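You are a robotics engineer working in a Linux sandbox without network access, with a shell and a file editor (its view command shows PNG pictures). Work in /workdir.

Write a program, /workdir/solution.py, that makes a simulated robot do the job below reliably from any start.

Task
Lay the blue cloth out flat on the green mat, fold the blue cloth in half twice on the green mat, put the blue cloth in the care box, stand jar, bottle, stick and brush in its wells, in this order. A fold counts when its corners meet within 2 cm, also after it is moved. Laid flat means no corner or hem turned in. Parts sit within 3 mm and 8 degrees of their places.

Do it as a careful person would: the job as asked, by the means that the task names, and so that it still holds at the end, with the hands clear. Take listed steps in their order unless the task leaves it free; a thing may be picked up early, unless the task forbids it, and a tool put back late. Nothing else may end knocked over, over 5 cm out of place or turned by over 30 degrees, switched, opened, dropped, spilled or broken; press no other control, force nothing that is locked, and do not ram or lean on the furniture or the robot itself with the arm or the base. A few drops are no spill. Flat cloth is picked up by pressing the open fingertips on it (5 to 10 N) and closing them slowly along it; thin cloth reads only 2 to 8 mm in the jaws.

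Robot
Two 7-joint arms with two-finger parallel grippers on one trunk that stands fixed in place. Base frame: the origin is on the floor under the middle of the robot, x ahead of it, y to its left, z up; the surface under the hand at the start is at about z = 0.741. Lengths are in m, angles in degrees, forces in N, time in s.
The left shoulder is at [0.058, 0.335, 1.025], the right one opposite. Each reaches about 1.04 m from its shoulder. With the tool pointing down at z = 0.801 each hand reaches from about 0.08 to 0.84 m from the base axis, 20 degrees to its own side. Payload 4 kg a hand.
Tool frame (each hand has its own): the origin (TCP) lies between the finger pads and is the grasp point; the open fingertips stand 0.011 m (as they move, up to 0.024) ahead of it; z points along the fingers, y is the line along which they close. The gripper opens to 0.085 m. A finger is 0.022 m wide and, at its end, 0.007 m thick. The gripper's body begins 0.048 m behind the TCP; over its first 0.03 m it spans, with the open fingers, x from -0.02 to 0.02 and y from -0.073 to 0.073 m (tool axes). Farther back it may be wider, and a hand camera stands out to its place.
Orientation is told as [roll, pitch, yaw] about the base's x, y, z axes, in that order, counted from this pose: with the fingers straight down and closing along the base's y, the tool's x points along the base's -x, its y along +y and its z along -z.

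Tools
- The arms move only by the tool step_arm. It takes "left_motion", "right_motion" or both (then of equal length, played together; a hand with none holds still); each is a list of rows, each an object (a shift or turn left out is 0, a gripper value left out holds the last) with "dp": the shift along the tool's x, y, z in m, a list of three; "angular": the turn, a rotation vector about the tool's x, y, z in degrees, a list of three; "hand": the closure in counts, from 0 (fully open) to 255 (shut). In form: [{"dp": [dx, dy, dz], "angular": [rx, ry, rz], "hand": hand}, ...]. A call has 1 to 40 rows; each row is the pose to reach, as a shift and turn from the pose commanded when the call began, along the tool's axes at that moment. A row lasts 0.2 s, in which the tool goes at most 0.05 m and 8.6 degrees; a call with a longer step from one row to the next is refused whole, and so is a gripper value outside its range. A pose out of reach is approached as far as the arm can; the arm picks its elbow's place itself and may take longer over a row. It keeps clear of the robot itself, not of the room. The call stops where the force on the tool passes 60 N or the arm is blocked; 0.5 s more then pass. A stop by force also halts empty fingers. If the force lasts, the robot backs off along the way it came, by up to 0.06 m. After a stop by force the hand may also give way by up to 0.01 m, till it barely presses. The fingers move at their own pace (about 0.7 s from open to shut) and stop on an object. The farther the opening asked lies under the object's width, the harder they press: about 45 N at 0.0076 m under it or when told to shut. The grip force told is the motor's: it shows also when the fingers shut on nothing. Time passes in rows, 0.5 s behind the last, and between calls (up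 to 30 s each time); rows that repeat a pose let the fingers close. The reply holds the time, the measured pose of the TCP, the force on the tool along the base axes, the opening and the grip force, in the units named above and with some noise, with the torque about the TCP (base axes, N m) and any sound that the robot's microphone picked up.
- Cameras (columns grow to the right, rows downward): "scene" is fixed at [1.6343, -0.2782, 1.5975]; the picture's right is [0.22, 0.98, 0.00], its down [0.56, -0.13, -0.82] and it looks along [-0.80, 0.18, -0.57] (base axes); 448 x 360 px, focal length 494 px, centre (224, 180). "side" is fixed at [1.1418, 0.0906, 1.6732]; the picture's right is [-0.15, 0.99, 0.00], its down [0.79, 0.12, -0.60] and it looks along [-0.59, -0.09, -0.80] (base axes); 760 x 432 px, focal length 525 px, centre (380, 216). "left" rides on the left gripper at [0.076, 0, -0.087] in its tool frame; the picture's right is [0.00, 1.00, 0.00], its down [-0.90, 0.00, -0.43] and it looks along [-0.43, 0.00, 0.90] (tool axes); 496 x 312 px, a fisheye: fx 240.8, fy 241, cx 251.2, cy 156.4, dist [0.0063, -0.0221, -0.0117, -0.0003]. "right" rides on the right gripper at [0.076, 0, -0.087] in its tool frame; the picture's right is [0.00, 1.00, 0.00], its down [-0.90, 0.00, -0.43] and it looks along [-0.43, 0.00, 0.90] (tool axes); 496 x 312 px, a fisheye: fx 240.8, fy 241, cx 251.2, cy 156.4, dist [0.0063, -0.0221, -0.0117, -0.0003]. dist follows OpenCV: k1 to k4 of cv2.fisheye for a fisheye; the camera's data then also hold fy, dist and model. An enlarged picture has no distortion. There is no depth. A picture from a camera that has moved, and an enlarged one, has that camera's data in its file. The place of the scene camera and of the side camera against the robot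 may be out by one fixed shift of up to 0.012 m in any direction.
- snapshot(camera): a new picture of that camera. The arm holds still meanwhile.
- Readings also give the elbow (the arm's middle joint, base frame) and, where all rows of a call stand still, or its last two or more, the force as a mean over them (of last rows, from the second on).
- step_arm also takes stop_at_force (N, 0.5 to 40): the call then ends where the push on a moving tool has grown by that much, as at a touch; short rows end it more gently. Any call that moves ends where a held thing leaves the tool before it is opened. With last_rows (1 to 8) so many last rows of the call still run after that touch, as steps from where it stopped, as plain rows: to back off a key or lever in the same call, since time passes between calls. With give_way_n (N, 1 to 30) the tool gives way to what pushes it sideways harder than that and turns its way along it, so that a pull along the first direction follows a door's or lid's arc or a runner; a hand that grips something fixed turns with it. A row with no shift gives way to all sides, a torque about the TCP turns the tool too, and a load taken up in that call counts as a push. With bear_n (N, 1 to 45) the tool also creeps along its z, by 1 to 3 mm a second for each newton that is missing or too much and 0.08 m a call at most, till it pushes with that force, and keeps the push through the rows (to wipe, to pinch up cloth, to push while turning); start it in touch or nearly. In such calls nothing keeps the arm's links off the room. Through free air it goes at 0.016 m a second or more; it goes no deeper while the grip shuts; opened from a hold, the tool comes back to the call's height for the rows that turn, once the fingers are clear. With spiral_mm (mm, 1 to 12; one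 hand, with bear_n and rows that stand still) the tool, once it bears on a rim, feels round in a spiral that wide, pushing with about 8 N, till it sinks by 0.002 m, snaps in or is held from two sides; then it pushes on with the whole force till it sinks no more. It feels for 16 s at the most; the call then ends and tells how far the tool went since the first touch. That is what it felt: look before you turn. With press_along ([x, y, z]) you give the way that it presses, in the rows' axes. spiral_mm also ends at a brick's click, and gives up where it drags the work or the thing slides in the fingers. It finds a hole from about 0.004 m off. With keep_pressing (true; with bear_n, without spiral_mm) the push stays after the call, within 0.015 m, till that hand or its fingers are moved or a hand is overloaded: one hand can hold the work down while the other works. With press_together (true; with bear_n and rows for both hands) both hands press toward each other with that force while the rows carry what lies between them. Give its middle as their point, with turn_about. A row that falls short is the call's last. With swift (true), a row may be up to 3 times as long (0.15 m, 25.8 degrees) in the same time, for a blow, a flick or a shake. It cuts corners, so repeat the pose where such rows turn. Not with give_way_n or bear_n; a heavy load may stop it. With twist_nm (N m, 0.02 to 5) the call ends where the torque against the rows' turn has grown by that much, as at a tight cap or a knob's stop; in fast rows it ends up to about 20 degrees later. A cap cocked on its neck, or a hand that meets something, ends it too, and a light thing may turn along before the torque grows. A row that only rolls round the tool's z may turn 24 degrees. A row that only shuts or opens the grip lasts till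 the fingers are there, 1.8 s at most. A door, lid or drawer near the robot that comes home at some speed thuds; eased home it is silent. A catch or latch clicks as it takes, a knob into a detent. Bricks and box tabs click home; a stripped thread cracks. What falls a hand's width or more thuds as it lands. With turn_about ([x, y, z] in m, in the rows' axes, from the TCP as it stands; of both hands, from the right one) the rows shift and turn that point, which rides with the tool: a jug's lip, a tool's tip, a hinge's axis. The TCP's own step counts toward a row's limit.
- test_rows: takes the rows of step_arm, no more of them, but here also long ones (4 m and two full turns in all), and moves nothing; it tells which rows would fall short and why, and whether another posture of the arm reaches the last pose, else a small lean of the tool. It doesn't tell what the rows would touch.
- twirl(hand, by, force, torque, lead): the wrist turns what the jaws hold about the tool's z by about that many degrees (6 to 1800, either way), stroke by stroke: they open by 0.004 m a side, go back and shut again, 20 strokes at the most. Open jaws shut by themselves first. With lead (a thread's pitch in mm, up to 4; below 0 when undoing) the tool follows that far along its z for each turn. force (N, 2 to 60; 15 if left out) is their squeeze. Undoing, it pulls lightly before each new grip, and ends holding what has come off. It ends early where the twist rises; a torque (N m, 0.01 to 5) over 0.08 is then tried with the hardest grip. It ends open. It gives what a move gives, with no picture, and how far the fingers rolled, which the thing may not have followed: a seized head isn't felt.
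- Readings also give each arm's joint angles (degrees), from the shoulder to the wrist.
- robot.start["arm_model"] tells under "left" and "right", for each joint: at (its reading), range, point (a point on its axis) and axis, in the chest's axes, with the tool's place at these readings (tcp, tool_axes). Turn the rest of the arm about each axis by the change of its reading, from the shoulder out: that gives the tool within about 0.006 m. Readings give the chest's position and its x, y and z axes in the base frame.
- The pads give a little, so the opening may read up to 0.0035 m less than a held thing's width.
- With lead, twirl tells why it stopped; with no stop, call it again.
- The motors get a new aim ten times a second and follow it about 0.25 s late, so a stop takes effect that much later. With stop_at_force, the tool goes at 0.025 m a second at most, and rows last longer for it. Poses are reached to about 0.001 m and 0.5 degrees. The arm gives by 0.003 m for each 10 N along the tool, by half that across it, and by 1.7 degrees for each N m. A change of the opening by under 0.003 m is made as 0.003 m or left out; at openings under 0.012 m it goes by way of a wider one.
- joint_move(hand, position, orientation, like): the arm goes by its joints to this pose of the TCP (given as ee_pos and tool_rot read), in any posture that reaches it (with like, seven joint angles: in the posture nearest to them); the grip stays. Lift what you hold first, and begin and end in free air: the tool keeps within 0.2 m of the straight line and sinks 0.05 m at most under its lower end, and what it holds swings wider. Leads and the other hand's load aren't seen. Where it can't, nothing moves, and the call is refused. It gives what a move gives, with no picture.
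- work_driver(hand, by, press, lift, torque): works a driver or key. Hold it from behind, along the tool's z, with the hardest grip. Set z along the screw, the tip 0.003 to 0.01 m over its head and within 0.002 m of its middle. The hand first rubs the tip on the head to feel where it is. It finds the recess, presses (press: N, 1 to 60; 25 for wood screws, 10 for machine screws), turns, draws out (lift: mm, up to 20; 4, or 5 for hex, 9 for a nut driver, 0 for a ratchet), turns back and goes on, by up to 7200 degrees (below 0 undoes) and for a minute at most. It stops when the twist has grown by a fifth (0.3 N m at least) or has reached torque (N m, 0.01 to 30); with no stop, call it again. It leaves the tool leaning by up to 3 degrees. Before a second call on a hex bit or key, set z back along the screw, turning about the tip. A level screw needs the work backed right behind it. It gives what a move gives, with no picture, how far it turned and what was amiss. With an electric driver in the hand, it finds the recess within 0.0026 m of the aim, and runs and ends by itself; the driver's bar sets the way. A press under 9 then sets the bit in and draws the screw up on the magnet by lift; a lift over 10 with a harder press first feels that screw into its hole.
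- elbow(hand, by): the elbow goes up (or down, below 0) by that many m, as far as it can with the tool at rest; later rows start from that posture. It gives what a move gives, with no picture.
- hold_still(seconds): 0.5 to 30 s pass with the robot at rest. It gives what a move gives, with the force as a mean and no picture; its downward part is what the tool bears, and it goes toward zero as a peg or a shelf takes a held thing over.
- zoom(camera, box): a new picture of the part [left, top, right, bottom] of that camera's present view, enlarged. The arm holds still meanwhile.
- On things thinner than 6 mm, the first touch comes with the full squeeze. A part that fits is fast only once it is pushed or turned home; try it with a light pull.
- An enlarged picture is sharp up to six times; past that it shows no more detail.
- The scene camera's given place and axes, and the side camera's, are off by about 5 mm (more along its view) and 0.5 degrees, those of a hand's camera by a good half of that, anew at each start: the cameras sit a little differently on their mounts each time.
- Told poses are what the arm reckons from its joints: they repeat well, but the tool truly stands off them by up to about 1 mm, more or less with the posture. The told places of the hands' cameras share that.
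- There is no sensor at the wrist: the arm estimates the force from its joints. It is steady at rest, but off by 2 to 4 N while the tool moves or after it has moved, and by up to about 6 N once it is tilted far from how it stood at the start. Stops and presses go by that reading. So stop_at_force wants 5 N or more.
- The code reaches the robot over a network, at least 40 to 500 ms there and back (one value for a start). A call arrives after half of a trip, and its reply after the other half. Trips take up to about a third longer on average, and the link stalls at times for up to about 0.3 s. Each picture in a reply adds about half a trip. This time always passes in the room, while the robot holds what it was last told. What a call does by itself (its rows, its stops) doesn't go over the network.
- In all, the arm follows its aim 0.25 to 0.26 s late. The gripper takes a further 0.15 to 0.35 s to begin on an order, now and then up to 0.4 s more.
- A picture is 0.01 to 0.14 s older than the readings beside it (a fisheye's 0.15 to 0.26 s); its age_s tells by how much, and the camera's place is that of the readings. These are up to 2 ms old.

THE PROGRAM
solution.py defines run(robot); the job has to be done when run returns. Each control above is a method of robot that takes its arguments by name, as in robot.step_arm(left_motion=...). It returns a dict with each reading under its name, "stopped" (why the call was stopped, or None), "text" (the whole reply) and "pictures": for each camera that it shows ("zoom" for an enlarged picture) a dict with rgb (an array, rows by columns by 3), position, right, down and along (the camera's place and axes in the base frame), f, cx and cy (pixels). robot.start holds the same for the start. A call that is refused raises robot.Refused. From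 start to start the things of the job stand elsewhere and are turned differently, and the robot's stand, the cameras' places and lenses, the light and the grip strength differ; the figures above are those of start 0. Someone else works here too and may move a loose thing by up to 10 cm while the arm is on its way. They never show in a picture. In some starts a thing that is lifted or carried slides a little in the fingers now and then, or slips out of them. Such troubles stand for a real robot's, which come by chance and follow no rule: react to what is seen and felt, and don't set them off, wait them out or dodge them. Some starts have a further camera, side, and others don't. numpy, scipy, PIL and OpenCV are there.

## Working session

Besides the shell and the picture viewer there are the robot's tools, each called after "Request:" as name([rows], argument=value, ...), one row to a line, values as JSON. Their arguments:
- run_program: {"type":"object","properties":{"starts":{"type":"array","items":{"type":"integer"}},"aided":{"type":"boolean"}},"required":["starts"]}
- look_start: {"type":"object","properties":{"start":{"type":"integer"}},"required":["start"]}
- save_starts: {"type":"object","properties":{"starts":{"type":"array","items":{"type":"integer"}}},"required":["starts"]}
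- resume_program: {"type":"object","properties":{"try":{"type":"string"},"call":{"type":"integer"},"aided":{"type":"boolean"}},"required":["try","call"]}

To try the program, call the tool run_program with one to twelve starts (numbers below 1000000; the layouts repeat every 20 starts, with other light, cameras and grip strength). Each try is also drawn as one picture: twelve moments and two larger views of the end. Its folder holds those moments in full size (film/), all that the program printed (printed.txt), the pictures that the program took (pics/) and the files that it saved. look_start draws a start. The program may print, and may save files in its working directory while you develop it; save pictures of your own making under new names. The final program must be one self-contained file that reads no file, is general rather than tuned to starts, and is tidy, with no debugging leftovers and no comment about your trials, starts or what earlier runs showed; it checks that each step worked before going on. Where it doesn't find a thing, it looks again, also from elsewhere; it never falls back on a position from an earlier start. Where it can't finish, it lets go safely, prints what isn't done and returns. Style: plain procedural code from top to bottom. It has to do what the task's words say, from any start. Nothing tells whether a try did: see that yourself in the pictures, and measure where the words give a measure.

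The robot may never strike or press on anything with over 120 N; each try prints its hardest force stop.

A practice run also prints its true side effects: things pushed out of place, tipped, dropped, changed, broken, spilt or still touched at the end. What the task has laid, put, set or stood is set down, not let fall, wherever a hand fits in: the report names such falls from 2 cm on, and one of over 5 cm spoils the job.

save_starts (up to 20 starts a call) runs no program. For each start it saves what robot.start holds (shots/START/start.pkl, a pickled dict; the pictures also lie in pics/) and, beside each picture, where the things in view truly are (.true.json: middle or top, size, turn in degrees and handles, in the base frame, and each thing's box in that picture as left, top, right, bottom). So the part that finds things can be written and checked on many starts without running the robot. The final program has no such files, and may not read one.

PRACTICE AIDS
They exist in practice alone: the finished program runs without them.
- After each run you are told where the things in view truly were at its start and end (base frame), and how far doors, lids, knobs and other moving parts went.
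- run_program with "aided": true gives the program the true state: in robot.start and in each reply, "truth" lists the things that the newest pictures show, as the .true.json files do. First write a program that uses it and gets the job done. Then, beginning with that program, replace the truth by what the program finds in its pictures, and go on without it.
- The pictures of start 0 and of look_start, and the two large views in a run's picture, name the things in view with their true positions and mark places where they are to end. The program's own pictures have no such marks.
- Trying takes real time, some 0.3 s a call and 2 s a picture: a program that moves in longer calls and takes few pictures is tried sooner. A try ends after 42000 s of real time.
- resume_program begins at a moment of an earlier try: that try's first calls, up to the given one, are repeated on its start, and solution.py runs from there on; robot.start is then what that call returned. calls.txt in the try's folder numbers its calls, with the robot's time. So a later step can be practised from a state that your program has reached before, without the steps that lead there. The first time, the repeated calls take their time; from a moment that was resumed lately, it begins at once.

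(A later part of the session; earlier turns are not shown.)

```bash
cd /workdir && cat src/a_base.py
```

```text
"""Spread a cloth on the mat, fold it twice, put it in the care box and stand four things in the box's wells.

A pose is [x, y, z, heading, lean x, lean y]: the place of the shut fingertips, the direction in which the
hand's camera stands out, and the way the fingers point off the vertical, in degrees.
"""
import cv2
import numpy as np
from scipy import ndimage
from scipy.optimize import least_squares
from scipy.spatial.transform import Rotation

LEFT, RIGHT = 'left', 'right'
HANDS = (LEFT, RIGHT)
SIGN = {LEFT: 1, RIGHT: -1}
DOWN = np.diag([-1.0, 1.0, -1.0])
FULL = 0.085                                # widest opening
TIP = 0.024                                 # shut fingertips ahead of the TCP
WRIST = 0.334                               # wrist behind the fingertips
NEAREST, FARTHEST = 0.31, 0.712             # wrist from the shoulder
UPPER_ARM, FOREARM = 0.42, 0.314
EASY = [0, 25, 0, 85, 0, 80, 0]             # joint angles far from all their ends
CAMERA = np.array([0.076, 0.0, -0.087])     # hand camera in the tool frame
SIGHT = np.array([-0.233, 0.0, 0.972])      # middle of the part of its view that the fingers leave free
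BULK = np.array([[0, 0, 0.005, 0.03], [0, 0.04, -0.05, 0.035], [0, -0.04, -0.05, 0.035], [*CAMERA, 0.035],
                 [0, 0, -0.12, 0.05], [0, 0, -0.2, 0.06], [0, 0, -0.31, 0.09]])     # balls that hold a hand
PATIENCE = 1500                             # seconds after which the cloth is given up

state = {}


class Trouble(Exception):
    """The job cannot go on."""


# ---------------------------------------------------------------- geometry

def unit(degrees):
    return np.array([np.cos(np.radians(degrees)), np.sin(np.radians(degrees))])


def angle(v):
    return np.degrees(np.arctan2(v[1], v[0]))


def wrap(degrees):
    return (degrees + 180) % 360 - 180


def norm(v):
    return np.linalg.norm(v, axis=-1)


def along(v):
    return v / max(norm(v), 1e-9)


def square_to(v):
    """The vector turned left by a right angle."""
    return np.array([-v[1], v[0]])


def above(xy, height=0.0):
    return np.array([xy[0], xy[1], state['table'] + height])


def shifted(q, *delta):
    return q + np.r_[delta, np.zeros(6 - len(delta))]


def tilt(lean):
    return Rotation.from_rotvec([lean[1], -lean[0], 0], degrees=True).as_matrix()


def frame(q):
    return tilt(q[4:]) @ Rotation.from_euler('z', q[3] + 180, degrees=True).as_matrix() @ DOWN


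def backed(q, distance):
    return shifted(q, *(-distance * frame(q)[:, 2]))


def other_than(hand):
    return LEFT if hand == RIGHT else RIGHT


def shoulder(hand):
    return state['chest'] + [0.058, 0.335 * SIGN[hand], 0]


def bearing(hand, p):
    return angle(np.asarray(p)[:2] - shoulder(hand)[:2])


def stretch(hand, q):
    return norm(backed(q, WRIST)[:3] - shoulder(hand))


def make_pose(hand, tip, heading, lean=(0, 0)):
    """The pose, with its heading counted the way the wrist can turn."""
    out = bearing(hand, tip)
    return np.array([*tip, out + wrap(heading - out), *lean], float)


def reaching(hand, tip, heading, lean=(0, 0)):
    """The pose, leaning toward or away from the shoulder as far as the arm's reach asks."""
    q = make_pose(hand, tip, heading, lean)
    out = unit(bearing(hand, tip))
    for _ in range(70):
        if within_reach(hand, q):
            break
        q[4:] += out if stretch(hand, q) >= FARTHEST else -out
    return q


def raised(hand, q, height):
    return np.r_[q[:2], q[2] + height, q[3], reaching(hand, q[:3] + [0, 0, height], q[3], q[4:])[4:]]


def within_reach(hand, q):
    """Whether the arm reaches the pose with its elbow well ahead of the shoulder."""
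    wrist = backed(q, WRIST)[:3] - shoulder(hand)
    far = norm(wrist)
    return NEAREST < far < FARTHEST and np.radians(10) < np.arccos(wrist[2] / far) - np.arccos(
        (UPPER_ARM ** 2 + far ** 2 - FOREARM ** 2) / (2 * UPPER_ARM * far))


def apart(poses):
    """Whether both hands can be at these poses at once."""
    if any(q is None for q in poses.values()):
        return False
    left, right = (backed(poses[hand], TIP)[:3] + BULK[:, :3] @ frame(poses[hand]).T for hand in HANDS)
    room = norm(left[:, None] - right) - BULK[:, 3] - BULK[:, 3:]
    return room.min() > 0.02 and abs(wrap(angle(left[0] - right[0]) - 90)) < 108


# ---------------------------------------------------------------- motion

def call(name, **arguments):
    reply = getattr(state['robot'], name)(**arguments)
    if 'left_ee_pos' in reply:
        state['now'] = reply
    return reply


def reading(hand, name):
    return state['now'][f'{hand}_{name}']


def tool(hand):
    axes = Rotation.from_euler('xyz', reading(hand, 'tool_rot'), degrees=True).as_matrix() @ DOWN
    return np.array(reading(hand, 'ee_pos'), float), axes


def pose(hand):
    tcp, axes = tool(hand)
    z = axes[:, 2]
    lean = along(z[:2]) * np.degrees(np.arctan2(norm(z[:2]), -z[2]))
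    rough = bearing(hand, tcp) - SIGN[hand] * (8 + reading(hand, 'joint angles')[6])
    heading = rough + wrap(angle(tilt(lean).T @ axes[:, 0]) - rough)
    return np.array([*(tcp + TIP * z), heading, *lean])


def counts(width):
    return int(np.clip(round(255 * (1 - width / FULL)), 0, 255))


def tips_ahead(width):
    """How far the fingertips stand ahead of the TCP at this opening."""
    return np.interp(width, [0, 0.03, 0.05, 0.07, FULL], [TIP, 0.0232, 0.0208, 0.0163, 0.011])


def step(paths, widths=None, **options):
    """One call of step_arm; paths and widths give each hand's poses and openings row by row."""
    for hand, path in paths.items():
        tcp, axes = tool(hand)
        rows = []
        for i, q in enumerate(path):
            turn = Rotation.from_matrix(axes.T @ frame(q)).as_rotvec(degrees=True)
            rows.append({'dp': (axes.T @ (backed(q, TIP)[:3] - tcp)).tolist(), 'angular': turn.tolist()})
            if widths and hand in widths:
                rows[-1]['hand'] = counts(widths[hand][i])
        options[hand + '_motion'] = rows
    return call('step_arm', **options)


def move(ways, speed=0.22, spin=40, grip=None, settle=0, **options):
    """Take the hands through their lists of poses together; tells whether they got to the end."""
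    ways = {hand: np.vstack([pose(hand), *way]) for hand, way in ways.items()}
    legs = [np.diff(way, axis=0) for way in ways.values()]
    times = np.max([np.maximum(norm(leg[:, :3]) / speed, norm(leg[:, 3:]) / spin) for leg in legs], axis=0)
    marks = np.r_[0, np.cumsum(np.maximum(times, 1e-3))]
    count = int(np.ceil(marks[-1] / 0.2)) + 1
    pace = np.ones(count)
    pace[[0, -1]] = 0.5
    clock = np.r_[np.cumsum(pace) / pace.sum(), np.ones(settle)] * marks[-1]
    paths = {hand: np.array([np.interp(clock, marks, column) for column in way.T]).T for hand, way in ways.items()}
    if speed > 0.22 or spin > 40:
        options['swift'] = True
    for done in range(0, len(clock), 40):
        part = {hand: path[done:done + 40] for hand, path in paths.items()}
        reply = step(part, {hand: [width] * 40 for hand, width in (grip or {}).items()}, **options)
        peek(reply)
        if reply['stopped'] and 'left the tool' in reply['stopped']:
            gaps = sum(norm((path - pose(hand)) * [1, 1, 1, 0.004, 0.004, 0.004]) for hand, path in part.items())
            rest = {hand: path[min(done + np.argmin(gaps) + 1, len(path) - 1):] for hand, path in paths.items()}
            return move(rest, speed, spin, grip, **options)
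        if reply['stopped'] or any('out of reach' in key for key in reply):
            return False
    return True


def go(hand, *way, grip=None, **options):
    return move({hand: way}, grip=None if grip is None else {hand: grip}, **options)


def swivel(hand):
    """How far the elbow has swung outward from its highest place."""
    line = along(backed(pose(hand), WRIST)[:3] - shoulder(hand))
    side, elbow = along(np.cross([0, 0, 1], line)), reading(hand, 'elbow') - shoulder(hand)
    return SIGN[hand] * angle([elbow @ np.cross(line, side), elbow @ side])


def raise_elbows(hands):
    """Turning a hand swings its elbow; keep both clear of each other, and the right one of the wall."""
    for hand in 2 * list(hands):
        if not -40 < swivel(hand) < (16 if hand == RIGHT else 40):
            call('elbow', hand=hand, by=0.3)


def unwind(hand):
    """Bring an arm that is stuck to its rest pose by way of its joints."""
    lift([hand], 0.08)
    tcp = backed(rest_pose(hand), TIP)[:3]
    peek('say', 'unwind', hand, reading(hand, 'joint angles'))
    try:
        call('joint_move', hand=hand, position=tcp.tolist(), orientation=[0, 0, 180], like=EASY)
    except state['robot'].Refused:
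        go(hand, raised(hand, shifted(pose(hand), 0, 0.1 * SIGN[hand]), 0.05))


def travel(goals, grip=None, settle=0, height=0.16):
    """Brisk move of empty hands through free air, at least so high above the table on the way."""
    if RIGHT in goals and goals[RIGHT][1] < state['mat'][1] - 0.22 and goals[RIGHT][3] > pose(RIGHT)[3] + 35:
        travel({**goals, RIGHT: reaching(RIGHT, above(state['mat'] - 0.12, 0.18), goals[RIGHT][3])}, grip)
    for attempt in range(2):
        for hand in goals:
            if attempt or abs(reading(hand, 'joint angles')[0]) > 130:
                unwind(hand)
        raise_elbows(goals)
        ways = {}
        for hand, goal in goals.items():
            start = pose(hand)
            far = norm(goal[:2] - start[:2]) > 0.03 or abs(goal[3] - start[3]) > 15
            lifts = [max(0, state['table'] + height - q[2]) if far else 0 for q in (start, goal)]
            ways[hand] = [raised(hand, start, lifts[0]), raised(hand, goal, lifts[1]), goal]
        if move(ways, speed=0.33, spin=80, grip=grip, settle=settle):
            return True
    return False


def lift(hands, height, speed=0.12, **options):
    return move({hand: [raised(hand, pose(hand), height)] for hand in hands}, speed=speed, **options)


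def set_grip(hands, width):
    step({hand: [pose(hand)] for hand in hands}, {hand: [width] for hand in hands})


def rest_pose(hand):
    """Beside the work and above everything on the table."""
    if hand == LEFT:
        return reaching(LEFT, above([0.48, 0.42], 0.26), 0)
    return reaching(RIGHT, above([0.48, state['mat'][1] - 0.38], 0.26), np.clip(pose(RIGHT)[3], -90, 0))


def holding(hand):
    """Whether the fingers are shut on cloth."""
    return 0.0006 < reading(hand, 'grip_width') < 0.012


# ---------------------------------------------------------------- cameras

def project(pic, points):
    d = np.asarray(points, float) - pic['position']
    x, y, z = d @ pic['right'], d @ pic['down'], d @ pic['along']
    if pic.get('model') == 'fisheye':
        r = np.hypot(x, y) + 1e-12
        theta = np.arctan2(r, z)
        scale = np.where(theta < 1.2, theta * np.polyval([*pic['dist'][::-1], 1], theta ** 2), 1e3) / r
    else:
        scale = 1 / np.maximum(z, 1e-4)
    return np.stack([pic['cx'] + pic['f'] * x * scale, pic['cy'] + pic.get('fy', pic['f']) * y * scale], -1)


def colours(pic, points):
    """The colours in which a two-dimensional array of points shows; black outside the picture."""
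    uv = project(pic, points).astype(np.float32)
    return cv2.remap(pic['rgb'], uv[..., 0], uv[..., 1], cv2.INTER_LINEAR).astype(np.float32)


def grid(centre, half, pitch):
    """Square array of places round a centre; rows run along x and columns along y."""
    ticks = np.arange(-round(half / pitch), round(half / pitch) + 1) * pitch
    return np.stack(np.meshgrid(centre[0] + ticks, centre[1] + ticks, indexing='ij'), -1)


def plan(pic, places, height=0.0):
    """The picture as it falls on the level plane so high above the table."""
    return colours(pic, np.dstack([places, np.full(places.shape[:2], state['table'] + height)]))


def corrected(pic, error):
    """A hand camera's picture with the error of its mount (shift and turn, in tool axes) taken out."""
    axes = pic['axes']
    turn = Rotation.from_rotvec(axes @ error[3:]).as_matrix()
    return {**pic, 'position': pic['position'] + axes @ error[:3],
            **{name: turn @ pic[name] for name in ('right', 'down', 'along')}}


def without_fingers(pic, tcp, width):
    """The picture with the hand's own fingers blacked out."""
    rgb, end = pic['rgb'].copy(), tips_ahead(width) + 0.001
    for side in (-1, 1):
        points = [[x * half, side * y, z] for x in (-1, 1) for half, y, z in (
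            (0.012, width / 2 - 0.001, end), (0.012, width / 2 + 0.009, end), (0.015, width / 2 + 0.022, end - 0.04),
            (0.02, width / 4, -0.06), (0.02, 0.075, -0.06))]
        corners = project(pic, tcp + points @ pic['axes'].T)
        cv2.fillConvexPoly(rgb, cv2.convexHull(corners.astype(np.int32)), (0, 0, 0))
    return {**pic, 'rgb': rgb}


def hand_picture(hand, pic):
    """A hand camera's picture with its colours balanced, overexposed blue restored and its place corrected."""
    tcp, axes = tool(hand)
    rgb = (pic['rgb'] * state['balance'][hand]).astype(np.float32)
    clipped = (pic['rgb'][..., 2] > 245) & (pic['rgb'][..., 0] < 240)
    rgb[clipped, 2] = np.maximum(rgb[clipped, 2], 1.25 * rgb[clipped, 1])
    pic = corrected({**pic, 'axes': axes, 'rgb': rgb}, state['mount'][hand])
    return without_fingers(pic, tcp, reading(hand, 'grip_width'))


def snapshot(camera):
    pic = call('snapshot', camera=camera)['pictures'][camera]
    return hand_picture(camera, pic) if camera in HANDS else pic


def close_up(hand, target, radius):
    """Enlarged picture from a hand's camera of the ball round the target."""
    tcp, axes = tool(hand)
    lens = {**state['lens'][hand], 'position': tcp + axes @ CAMERA, 'right': axes @ [0, 1, 0],
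            'down': axes @ [-0.902, 0, -0.431], 'along': axes @ [-0.431, 0, 0.902]}
    rows, columns = lens['rgb'].shape[:2]
    half = min(lens['f'] * np.arctan(radius / norm(target - lens['position'])), rows / 2)
    u, v = np.clip(project(lens, target), half, [columns - half, rows - half])
    box = [int(u - half), int(v - half), int(u + half), int(v + half)]
    return hand_picture(hand, call('zoom', camera=hand, box=box)['pictures']['zoom'])


def look_pose(hand, target, distance, heading=None, slant=(0, 0)):
    """Pose from which the hand's camera looks down on the target, at no more slant than asked or needed."""
    out = bearing(hand, target)
    heading = out if heading is None else heading
    q = make_pose(hand, target, heading, 13.5 * unit(heading) + slant)
    for _ in range(50):
        q[:3] = target - frame(q) @ (CAMERA + SIGHT * distance - [0, 0, TIP])
        if within_reach(hand, q):
            break
        q[4:] += unit(out) if stretch(hand, q) >= FARTHEST else -unit(out)
    return q


def green(rgb):
    r, g, b = np.moveaxis(rgb + 1, -1, 0)
    return (g > 1.15 * r) & (g > 1.06 * b) & (g > 25)


def blue(rgb):
    r, g, b = np.moveaxis(cv2.GaussianBlur(rgb, (0, 0), 0.8) + 1, -1, 0)
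    return (b > 1.25 * r) & (b > 1.03 * g) & (b > 45)


def largest(mask):
    labels, count = ndimage.label(ndimage.binary_opening(mask, iterations=2))
    if count == 0:
        return labels > 0
    return ndimage.binary_fill_holes(labels == 1 + np.argmax(np.bincount(labels.ravel())[1:]))
```

```bash
cd /workdir && cat src/d_handle.py src/e_spread.py; cat dev/x4.py; cat dev/mkx.sh dev/mk.sh dev/u12.py
```

```text
# ---------------------------------------------------------------- handling the cloth

PAD = 0.011             # half the width of a finger
PINCH = 0.04            # opening from which flat cloth is gathered


def touch_pose(hand, place, heading, width=PINCH, lean=0):
    """Pose with both open fingertips on the table round the place; None where no lean along the heading reaches it.

    A lean that is asked for points the fingers away from the shoulder.
    """
    outward = 1 if abs(wrap(heading - bearing(hand, place))) < 90 else -1
    for extra in sorted(range(-25, 46), key=abs):
        slope = outward * (lean + extra)
        q = make_pose(hand, above(place, PAD * abs(np.sin(np.radians(slope)))), heading, slope * unit(heading))
        q = backed(q, tips_ahead(width) - TIP)
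        if within_reach(hand, q):
            return q
    return None


def corner_pose(hand, cloth, corner, heading=None):
    """Pose nearest to a corner in which both fingertips come down on the cloth."""
    heading = bearing(hand, corner) if heading is None else heading
    rough = touch_pose(hand, corner, heading)
    heel = 0 if rough is None else np.clip(rough[4:] @ unit(heading) / 8, -1, 1) * 0.004
    pads = [(s * 0.007 - heel) * unit(heading) + t * (PINCH / 2 + 0.012) * unit(heading + 90)
            for s in (-1, 1) for t in (-1, 1)]
    places = grid(corner, 0.09, 0.002).reshape(-1, 2)
    shortfall = np.maximum(0.006 - inside(cloth, places[:, None] + pads).min(1), 0)
    return touch_pose(hand, places[np.argmin(norm(places - corner) + 30 * shortfall)], heading)


def well_inside(cloth, place, depth):
    """The nearest place that lies so far inside the cloth's outline."""
    places = grid(place, 0.06, 0.002).reshape(-1, 2)
    return places[np.argmin(norm(places - place) + 30 * np.maximum(depth - inside(cloth, places), 0))]


def bear(paths, widths, force, **options):
    """Follow the paths while pressing on the table."""
    if len(paths) == 1:
        options['press_along'] = (-tool(next(iter(paths)))[1][2]).tolist()
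    reply = step(paths, widths, bear_n=force, **options)
    peek(reply)


def press(hands, force=8, **options):
    bear({hand: [pose(hand)] * 3 for hand in hands}, None, force, **options)


def land(poses, width):
    """Bring the fingertips down at this opening and press them on the cloth; tells whether they got there."""
    if any(q is None for q in poses.values()):
        return False
    grip, hovers = {hand: width for hand in poses}, {hand: raised(hand, q, 0.045) for hand, q in poses.items()}
    nearer = min(poses, key=lambda hand: poses[hand][0])
    if np.ptp([q[0] for q in poses.values()]) > max(0.1, 1.5 * np.ptp([q[1] for q in poses.values()])):
        other = other_than(nearer)
        aside = reaching(other, above(poses[other][:2] + [0, 0.25 * SIGN[other]], 0.2), poses[other][3])
        travel({nearer: hovers[nearer], other: aside}, grip=grip)
    if not travel(hovers, grip=grip):
        return False
    raise_elbows(poses)
    close = {hand: [backed(q, 0.006) if len(poses) > 1 else shifted(q, 0, 0, 0.006)] for hand, q in poses.items()}
    if not move(close, speed=0.1, grip=grip):
        return False
    press(poses)
    return True


def knead(widths, shifts, force=8):
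    """Work the pressing fingers through these openings while each hand slides through its list of shifts."""
    jog = 0.0008 * (np.arange(40) % 2)                  # rows that only work the grip would be slow
    paths = {hand: [shifted(shifted(pose(hand), *shift), tiny) for shift, tiny in zip(way, jog)]
             for hand, way in shifts.items()}
    bear(paths, widths if isinstance(widths, dict) else {hand: widths for hand in shifts}, force)


def gather(hands, width=PINCH, sweep=(0, 0)):
    """Close the pressing fingers slowly, so that the cloth rises between them, while the pose changes by the sweep."""
    widths = np.r_[np.linspace(width, 0.013, int(width / 0.0075))[1:], 0, 0, 0]
    way = np.outer(1 - np.r_[width, widths[:-1]] / width, sweep)
    knead(widths, {hand: way for hand in hands})
    if max(reading(hand, 'grip_width') for hand in hands) > 0.012:
        knead([0.013, 0, 0], {hand: np.zeros((3, 2)) for hand in hands})


def held(hands):
    return all(holding(hand) for hand in hands)


def pinch(poses, width=PINCH):
    """Pinch up the uppermost layer at these poses; tells whether every hand has it."""
    if not land(poses, width):
        return False
    gather(poses, width)
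    lift(poses, 0.02)
    peek('say', 'pinch', *[(hand[0], reading(hand, 'grip_width'), reading(hand, 'grip_force')) for hand in poses])
    return held(poses)


def nip(hand, edge, inward, heading, dip):
    """Pin the cloth inside its edge with one finger and sweep all layers up against it with the other.

    The hand dips the sweeping finger, which would else ride over the edge.
    """
    q = touch_pose(hand, edge + 0.01 * inward, heading)
    if q is None or not land({hand: shifted(q, 0, 0, 0, 0, *(dip * inward))}, PINCH):
        return False
    gather([hand], sweep=np.r_[0.017 * inward, 0, 0, 6 * inward])
    peek('say', 'nip', reading(hand, 'grip_width'))
    return holding(hand)


def let_go():
    """Set down whatever a hand holds of the cloth, and lift both hands clear."""
    full = [hand for hand in HANDS if reading(hand, 'grip_width') < 0.012]
    low = [hand for hand in HANDS if hand in full or pose(hand)[2] < state['table'] + 0.06]
    laden = [hand for hand in full if holding(hand)]
    if len(laden) == 1 and pose(laden[0])[2] > state['table'] + 0.1:
        hand, other = laden[0], other_than(laden[0])
        travel({other: rest_pose(other)}, grip={other: FULL})
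        go(hand, *[reaching(hand, above(state['mat'] + [0, SIGN[hand] * aside], height), pose(hand)[3])
                   for aside, height in ((-0.1, 0.3), (0.12, 0.05))], speed=0.15)
        low = full = laden
    if full:
        move({hand: [reaching(hand, above(pose(hand), 0.012), pose(hand)[3], pose(hand)[4:])] for hand in full},
             speed=0.12)
        set_grip(full, 0.03)
    if low:
        lift(low, 0.07)


def grasp(keep_lean=False):
    """How the hands stand on the line from the right to the left one: middle, direction and each hand's seat."""
    tips = np.array([pose(hand)[:2] for hand in HANDS])
    line = 90 + wrap(angle(tips[0] - tips[1]) - 90)
    seats = {hand: [(tip - tips.mean(0)) @ unit(line), pose(hand)[3] - line, keep_lean * pose(hand)[4:] @ unit(line)]
             for hand, tip in zip(HANDS, tips)}
    return {'middle': tips.mean(0), 'line': line, 'seats': seats}


def carry(hold, *stations, speed=0.13, settle=0):
    """Move the holding hands as one through stations of middle, height and lean; tells whether they still hold."""
    ways = {hand: [reaching(hand, above(middle + offset * unit(hold['line']), height), hold['line'] + heading,
                            own * unit(hold['line']) + lean) for middle, height, lean in stations]
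            for hand, (offset, heading, own) in hold['seats'].items()}
    hold['middle'] = stations[-1][0]
    move(ways, speed=speed, spin=30, settle=settle)
    return held(ways)


def swing(hold, middle, height, line):
    """Carry the hanging cloth to a place, turning it on the way; tells whether the hands still hold."""
    count = int(abs(line - hold['line']) / 12) + 1
    rise = pose(next(iter(hold['seats'])))[2] - state['table']
    course = np.linspace([*hold['middle'], rise, hold['line']], [*middle, height, line], count + 1)[1:]
    ways = {hand: [reaching(hand, above(at[:2] + offset * unit(at[3]), at[2]), at[3] + heading, own * unit(at[3]))
                   for at in course] for hand, (offset, heading, own) in hold['seats'].items()}
    hold.update(middle=np.array(middle), line=line)
    move(ways, speed=0.14, spin=30, settle=2)
    return held(ways)


def tauten(hold, span):
    """Draw the hands apart till the cloth between them is just taut, to this span at the most."""
    line = unit(hold['line'])
    slack = span - (pose(LEFT) - pose(RIGHT))[:2] @ line
    if slack > 0.003:
        taut = not go(LEFT, shifted(pose(LEFT), *(slack * line)), speed=0.05, stop_at_force=5)
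        half = (pose(LEFT) - pose(RIGHT))[:2] @ line / 2 - 0.004 * taut
        hold['middle'] = (pose(LEFT) + pose(RIGHT))[:2] / 2
        for hand in HANDS:
            hold['seats'][hand][0] = SIGN[hand] * half
    peek('say', 'taut', slack, 2 * hold['seats'][LEFT][0], reading(LEFT, 'contact_force'), reading(LEFT, 'grip_width'), reading(RIGHT, 'grip_width'))
    return held(HANDS)


def lay(hold, foot, way, length, end, lean=0, drag=0.008):
    """Let the hanging cloth's lower edge touch at the foot, lay the rest down along the way and drag it on a little."""
    profile = [(0.1 * length + 0.6 * drag, length - 0.018, 0), (0.6 * length + 0.7 * drag, 0.55 * length, 0.5),
               (length + 0.7 * drag - 0.025, max(end, 0.035), 1), (length + drag, end, 1)]
    return carry(hold, *[(foot + way * s, z, -way * lean * share) for s, z, share in profile], speed=0.11)

# ---------------------------------------------------------------- laying the cloth flat

FLAP = 0.056            # the cloth is hung from a ridge so far inside a hem


def on_mat(wish, room):
    """The place nearest to the wished one that lies within so much of the mat's middle."""
    return np.clip(wish, state['mat'] - room, state['mat'] + room)


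def edge_pose(hand, cloth, place, outward):
    """Pose that pinches on the line from this place along outward, as near to the cloth's edge as it can."""
    places = place + np.outer(np.arange(0.04, -0.08, -0.002), outward)
    pads = [s * 0.007 * outward + t * (PINCH / 2 + 0.006) * square_to(outward) for s in (-1, 1) for t in (-1, 1)]
    fits = inside(cloth, places[:, None] + pads).min(1) > 0.009
    return touch_pose(hand, places[np.argmax(fits)], angle(outward)) if fits.any() else None


def hem_grip(cloth, hem):
    """Poses that pinch the cloth at both ends of a hem, the way the hem faces once it runs from right to left, and
    whether the pinches raise one ridge along it; None where the hands cannot take it."""
    near = hem[0, 1] > hem[-1, 1]
    ends = dict(zip(HANDS, hem[[0, -1] if near else [-1, 0]]))
    line = along(ends[LEFT] - ends[RIGHT])
    if abs(angle(line) - 90) > 72 or norm(hem[0] - hem[-1]) > HEM + 0.045:
        return None
    inward = square_to(along(hem[-1] - hem[0]))
    poses = {hand: edge_pose(hand, cloth, end + FLAP * inward, SIGN[hand] * line) for hand, end in ends.items()}
    neat = apart(poses) and norm(hem[0] - hem[-1]) > HEM - 0.07 and all(norm(q[4:]) < 16 for q in poses.values())
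    if not neat:
        poses = {hand: corner_pose(hand, cloth, end) for hand, end in ends.items()}
    return (poses, unit(180 * near), neat) if apart(poses) else None


def haul_corner(cloth, rank):
    """A corner of the heap, counted from the one nearest to the mat's middle."""
    corners = [(0, corner) for corner in cloth['outline'][sharpest(turning(cloth['outline'], 5), 45)]]
    corners += [(0.04, end) for _, hem in hems(cloth)[:1] for end in hem[[0, -1]]] or [(0, cloth['outline'][0])]
    return sorted(corners, key=lambda corner: corner[0] + norm(corner[1] - state['mat']))[rank % len(corners)][1]


def haul(cloth, corner, attempt):
    """Press the fingertips on a corner, or pinch it, and drag the cloth by it along a diagonal of the mat."""
    spot = on_mat([0.5, 0], 0.02)
    start = well_inside(cloth, corner, 0.018 + 0.008 * (attempt % 3 == 1))
    diagonal = np.where(spot > start, 1, -1) / np.sqrt(2)
    goal = spot + 0.205 * diagonal
    bend = goal - 0.65 * norm(goal - start) * unit(angle(diagonal) + 0.3 * wrap(angle(diagonal) - angle(goal - start)))
    t = np.linspace(0, 1, int(norm(goal - start) / 0.016) + 3)[:, None]
    track = (1 - t) ** 2 * start + 2 * t * (1 - t) * bend + t ** 2 * goal
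    hand = min(HANDS, key=lambda hand: norm(track - shoulder(hand)[:2]).max())
    travel({other_than(hand): rest_pose(other_than(hand))})
    if attempt % 3 == 2 and pinch({hand: corner_pose(hand, cloth, corner)}):
        go(hand, *[reaching(hand, above(place, 0.015), bearing(hand, place)) for place in track[3:]], speed=0.1)
    elif attempt % 3 < 2 and land({hand: touch_pose(hand, start, bearing(hand, start), 0)}, 0):
        first, last = pose(hand), reaching(hand, above(goal), bearing(hand, goal))
        bear({hand: [np.r_[place, first[2], first[3:] + share * (last - first)[3:]]
                     for place, share in zip(track, t)][-40:]}, None, 6)
    state['cloth'] = spot


def shake_out(poses, way, neat):
    """Hang the cloth from both ends of a hem and lay it down on the mat, with that hem last."""
    if not pinch(poses):
        return False
    hold, spot = grasp(keep_lean=neat), on_mat([0.5, 0], 0.02)
    depth = FLAP if neat else 0.038
    length, foot = HEM - depth - 0.007, spot - way * (HEM / 2 + 0.018)
    state['cloth'] = spot
    if not (swing(hold, [np.clip(hold['middle'][0], spot[0] - 0.05, spot[0] + 0.1), spot[1]], 0.2, 90)
            and tauten(hold, HEM - (0.028 if neat else 0.04))
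            and carry(hold, (spot - 0.08 * way, length + 0.045, 0), (foot - 0.06 * way, length + 0.025, 0), settle=3)
            and lay(hold, foot, way, length, depth, drag=0)):
        return False
    end, back = hold['middle'], (depth - 0.02) * way
    carry(hold, (end - 0.15 * back, 0.6 * depth, 0), (end - back, 0.012, 0), speed=0.06)
    return True


def spread_fingers(pleats, out):
    """Press the open fingers astride each pleat (its middle, width and slack) and part them; the inner ones stay."""
    width = max(width for _, width, _ in pleats.values())
    heading = {hand: angle(out) + (90 if square_to(out)[1] * SIGN[hand] > 0 else -90) for hand in pleats}
    poses = {hand: touch_pose(hand, place, heading[hand], width, lean=6 * (len(pleats) - 1))
             for hand, (place, _, _) in pleats.items()}
    if len(poses) == 1:
        travel({hand: rest_pose(hand) for hand in HANDS if hand not in poses})
    if not ((len(poses) == 1 or apart(poses)) and land(poses, width)):
        return False
    widths = {hand: np.interp(range(12), [0, 8], [width, min(width + slack + 0.008, FULL)])
              for hand, (_, _, slack) in pleats.items()}
    opened = {hand: np.r_[width, widths[hand][:-1]] for hand in poses}
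    knead(widths, {hand: np.c_[np.outer(gaps - width, out) / 2, tips_ahead(gaps) - tips_ahead(width)]
                   for hand, gaps in opened.items()}, 6)
    lift(poses, 0.05)
    return True


def smooth(cloth, tolerance, way):
    """Open what is left of the pleat behind the hem that faces this way, for as long as that helps."""
    before = np.inf
    for _ in range(7):
        short, ends = threads(cloth)
        half = np.s_[:9] if abs((ends[4, 0] - ends[4, 1]) @ way) > abs((ends[13, 0] - ends[13, 1]) @ way) else np.s_[9:]
        short, tips = short[half], np.array([pair[np.argmax(pair @ way)] for pair in ends[half]])
        if tips[0, 1] < tips[-1, 1]:
            short, tips = short[::-1], tips[::-1]
        peek('say', 'threads', np.round(short * 1000))
        if short.max() < tolerance or short.mean() > before - 0.002 or cloth['area'] < 0.6 * HEM ** 2:
            break
        before, line = short.mean(), along(tips[0] - tips[-1])
        out = square_to(line) * np.sign(square_to(line) @ way)
        tips[[0, -1]] += np.outer([-0.02, 0.02], line)
        first = int(np.argmax(short))
        second = max((k for k in range(9) if abs(k - first) > 3), key=lambda k: short[k])
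        chosen = (2, 6) if short[[2, 6]].min() > tolerance else sorted((first, second)) if short[second] > 0.01 else [first]
        pleats = {}
        for hand, k in zip(HANDS if len(chosen) == 2 or tips[first, 1] > 0 else [RIGHT], chosen):
            inner = pleat_on(cloth, tips[k], out) + 0.004
            outer = max(inner - 0.03 - short[k] / 3, 0.014)
            inner = max(inner, outer + 0.035)
            pleats[hand] = tips[k] - (inner + outer) / 2 * out, inner - outer, short[k]
        peek('say', 'stretch', chosen, [np.round([(tips[k] - p[0]) @ out, p[1]], 3).tolist() for k, p in zip(chosen, pleats.values())])
        if not spread_fingers(pleats, out):
            break
        cloth = look_at_cloth()
        peek('cloth', cloth)
    return cloth


def spread_cloth():
    """Hang the cloth from its best hem, lay it down and smooth it, till it lies flat on the mat."""
    misses, hauls, last = 0, 0, None
    for attempt in range(30):
        if state['now']['time'] > PATIENCE:
            break
        cloth = look_at_cloth()
        peek('cloth', cloth)
        tolerance = min(0.014 + 0.001 * attempt, 0.021)
        if last is not None and last[1]:
            cloth = smooth(cloth, tolerance, last[0])
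        if lies_flat(cloth, tolerance):
            return cloth
        ranked = sorted(hems(cloth)[:8], key=lambda hem: 8 * damage(cloth, hem[1]) - hem[0])
        grips = [grip for grip in (hem_grip(cloth, hem) for _, hem in ranked) if grip]
        grips.sort(key=lambda grip: last is not None and grip[1] @ last[0] > 0)
        if grips and misses % 4 < 3 and norm(cloth['middle'] - state['mat']) < 0.15 and (hauls > 2 or cloth['area'] > 0.4 * HEM ** 2):
            poses, way, neat = grips[misses // 4 % len(grips)]
            peek('say', 'hem', poses[LEFT][:2], poses[RIGHT][:2], way[0], 'neat', neat, misses)
            misses, last = (0, (way, neat)) if shake_out(poses, way, neat) else (misses + 1, None)
        else:
            peek('say', 'haul')
            haul(cloth, haul_corner(cloth, hauls // 3), hauls)
            misses, hauls, last = misses + (misses % 4 == 3), hauls + 1, None
        let_go()
    raise Trouble('the cloth could not be laid flat')
def nip(hand, edge, inward, depth, heading):
    depth=V['depth']; width = depth + V['out']
    q=touch_pose(hand, edge + (depth - width / 2) * inward, heading, width)
    if not land({hand: shifted(q,0,0,0,0,*(V['dip']*inward))}, width): return False
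    peek('n0',above(edge),0.06); peek('n0h',above(edge),0.06,RIGHT)
    widths = np.r_[np.linspace(width, 0.013, int(width / 0.0075))[1:], 0, 0, 0]
    share=1 - np.r_[width, widths[:-1]] / width
    knead(widths, {hand: np.c_[np.outer(share,(width / 2 - 0.003) * inward),np.zeros((len(share),2)),np.outer(share,V['more']*inward)]},V['force'])
    peek('n1',above(edge),0.06); peek('n1h',above(edge),0.06,RIGHT); print('grip',reading(hand,'grip_width'),pose(hand))
    return True
def offs(a):
    C=np.array(truth('blue cloth')['own_corners'])*1000; a=np.radians(a); R=np.array([[np.cos(a),np.sin(a)],[-np.sin(a),np.cos(a)]])
    return np.round((C[:,:2]-C[:,:2].mean(0))@R.T).astype(int).tolist(),max(cloth_truth()[1])
def run(robot):
    resume(robot); c=look_at_cloth(None,0.15); print(V,offs(-45))
    guarded(stow_cloth,c,0); let_go(); c=look_at_cloth(None,0.16); peek('quarter',above(state['cloth']),0.13); print(offs(0),lies_stowed(c))
#!/bin/bash
# dev/mkx.sh devfile 'python line'
cd /workdir; (cat src/*.py dev/wrap.py dev/saved.py $1; echo "$2") > solution.py; python3 -m py_compile solution.py
#!/bin/bash
# dev/mk.sh devfile : practice build
cd /workdir; cat src/*.py dev/wrap.py $1 > solution.py; python3 -m py_compile solution.py && wc -l solution.py; date
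_run=run; PATIENCE=450
def run(robot):
    try: _run(Logged(robot))
    except Exception as e:
        import traceback; print('CRASH',state['now']['time'],traceback.format_exc()[-500:])
    print('done',state['done'],'wall',DEV.get('wall'))
```

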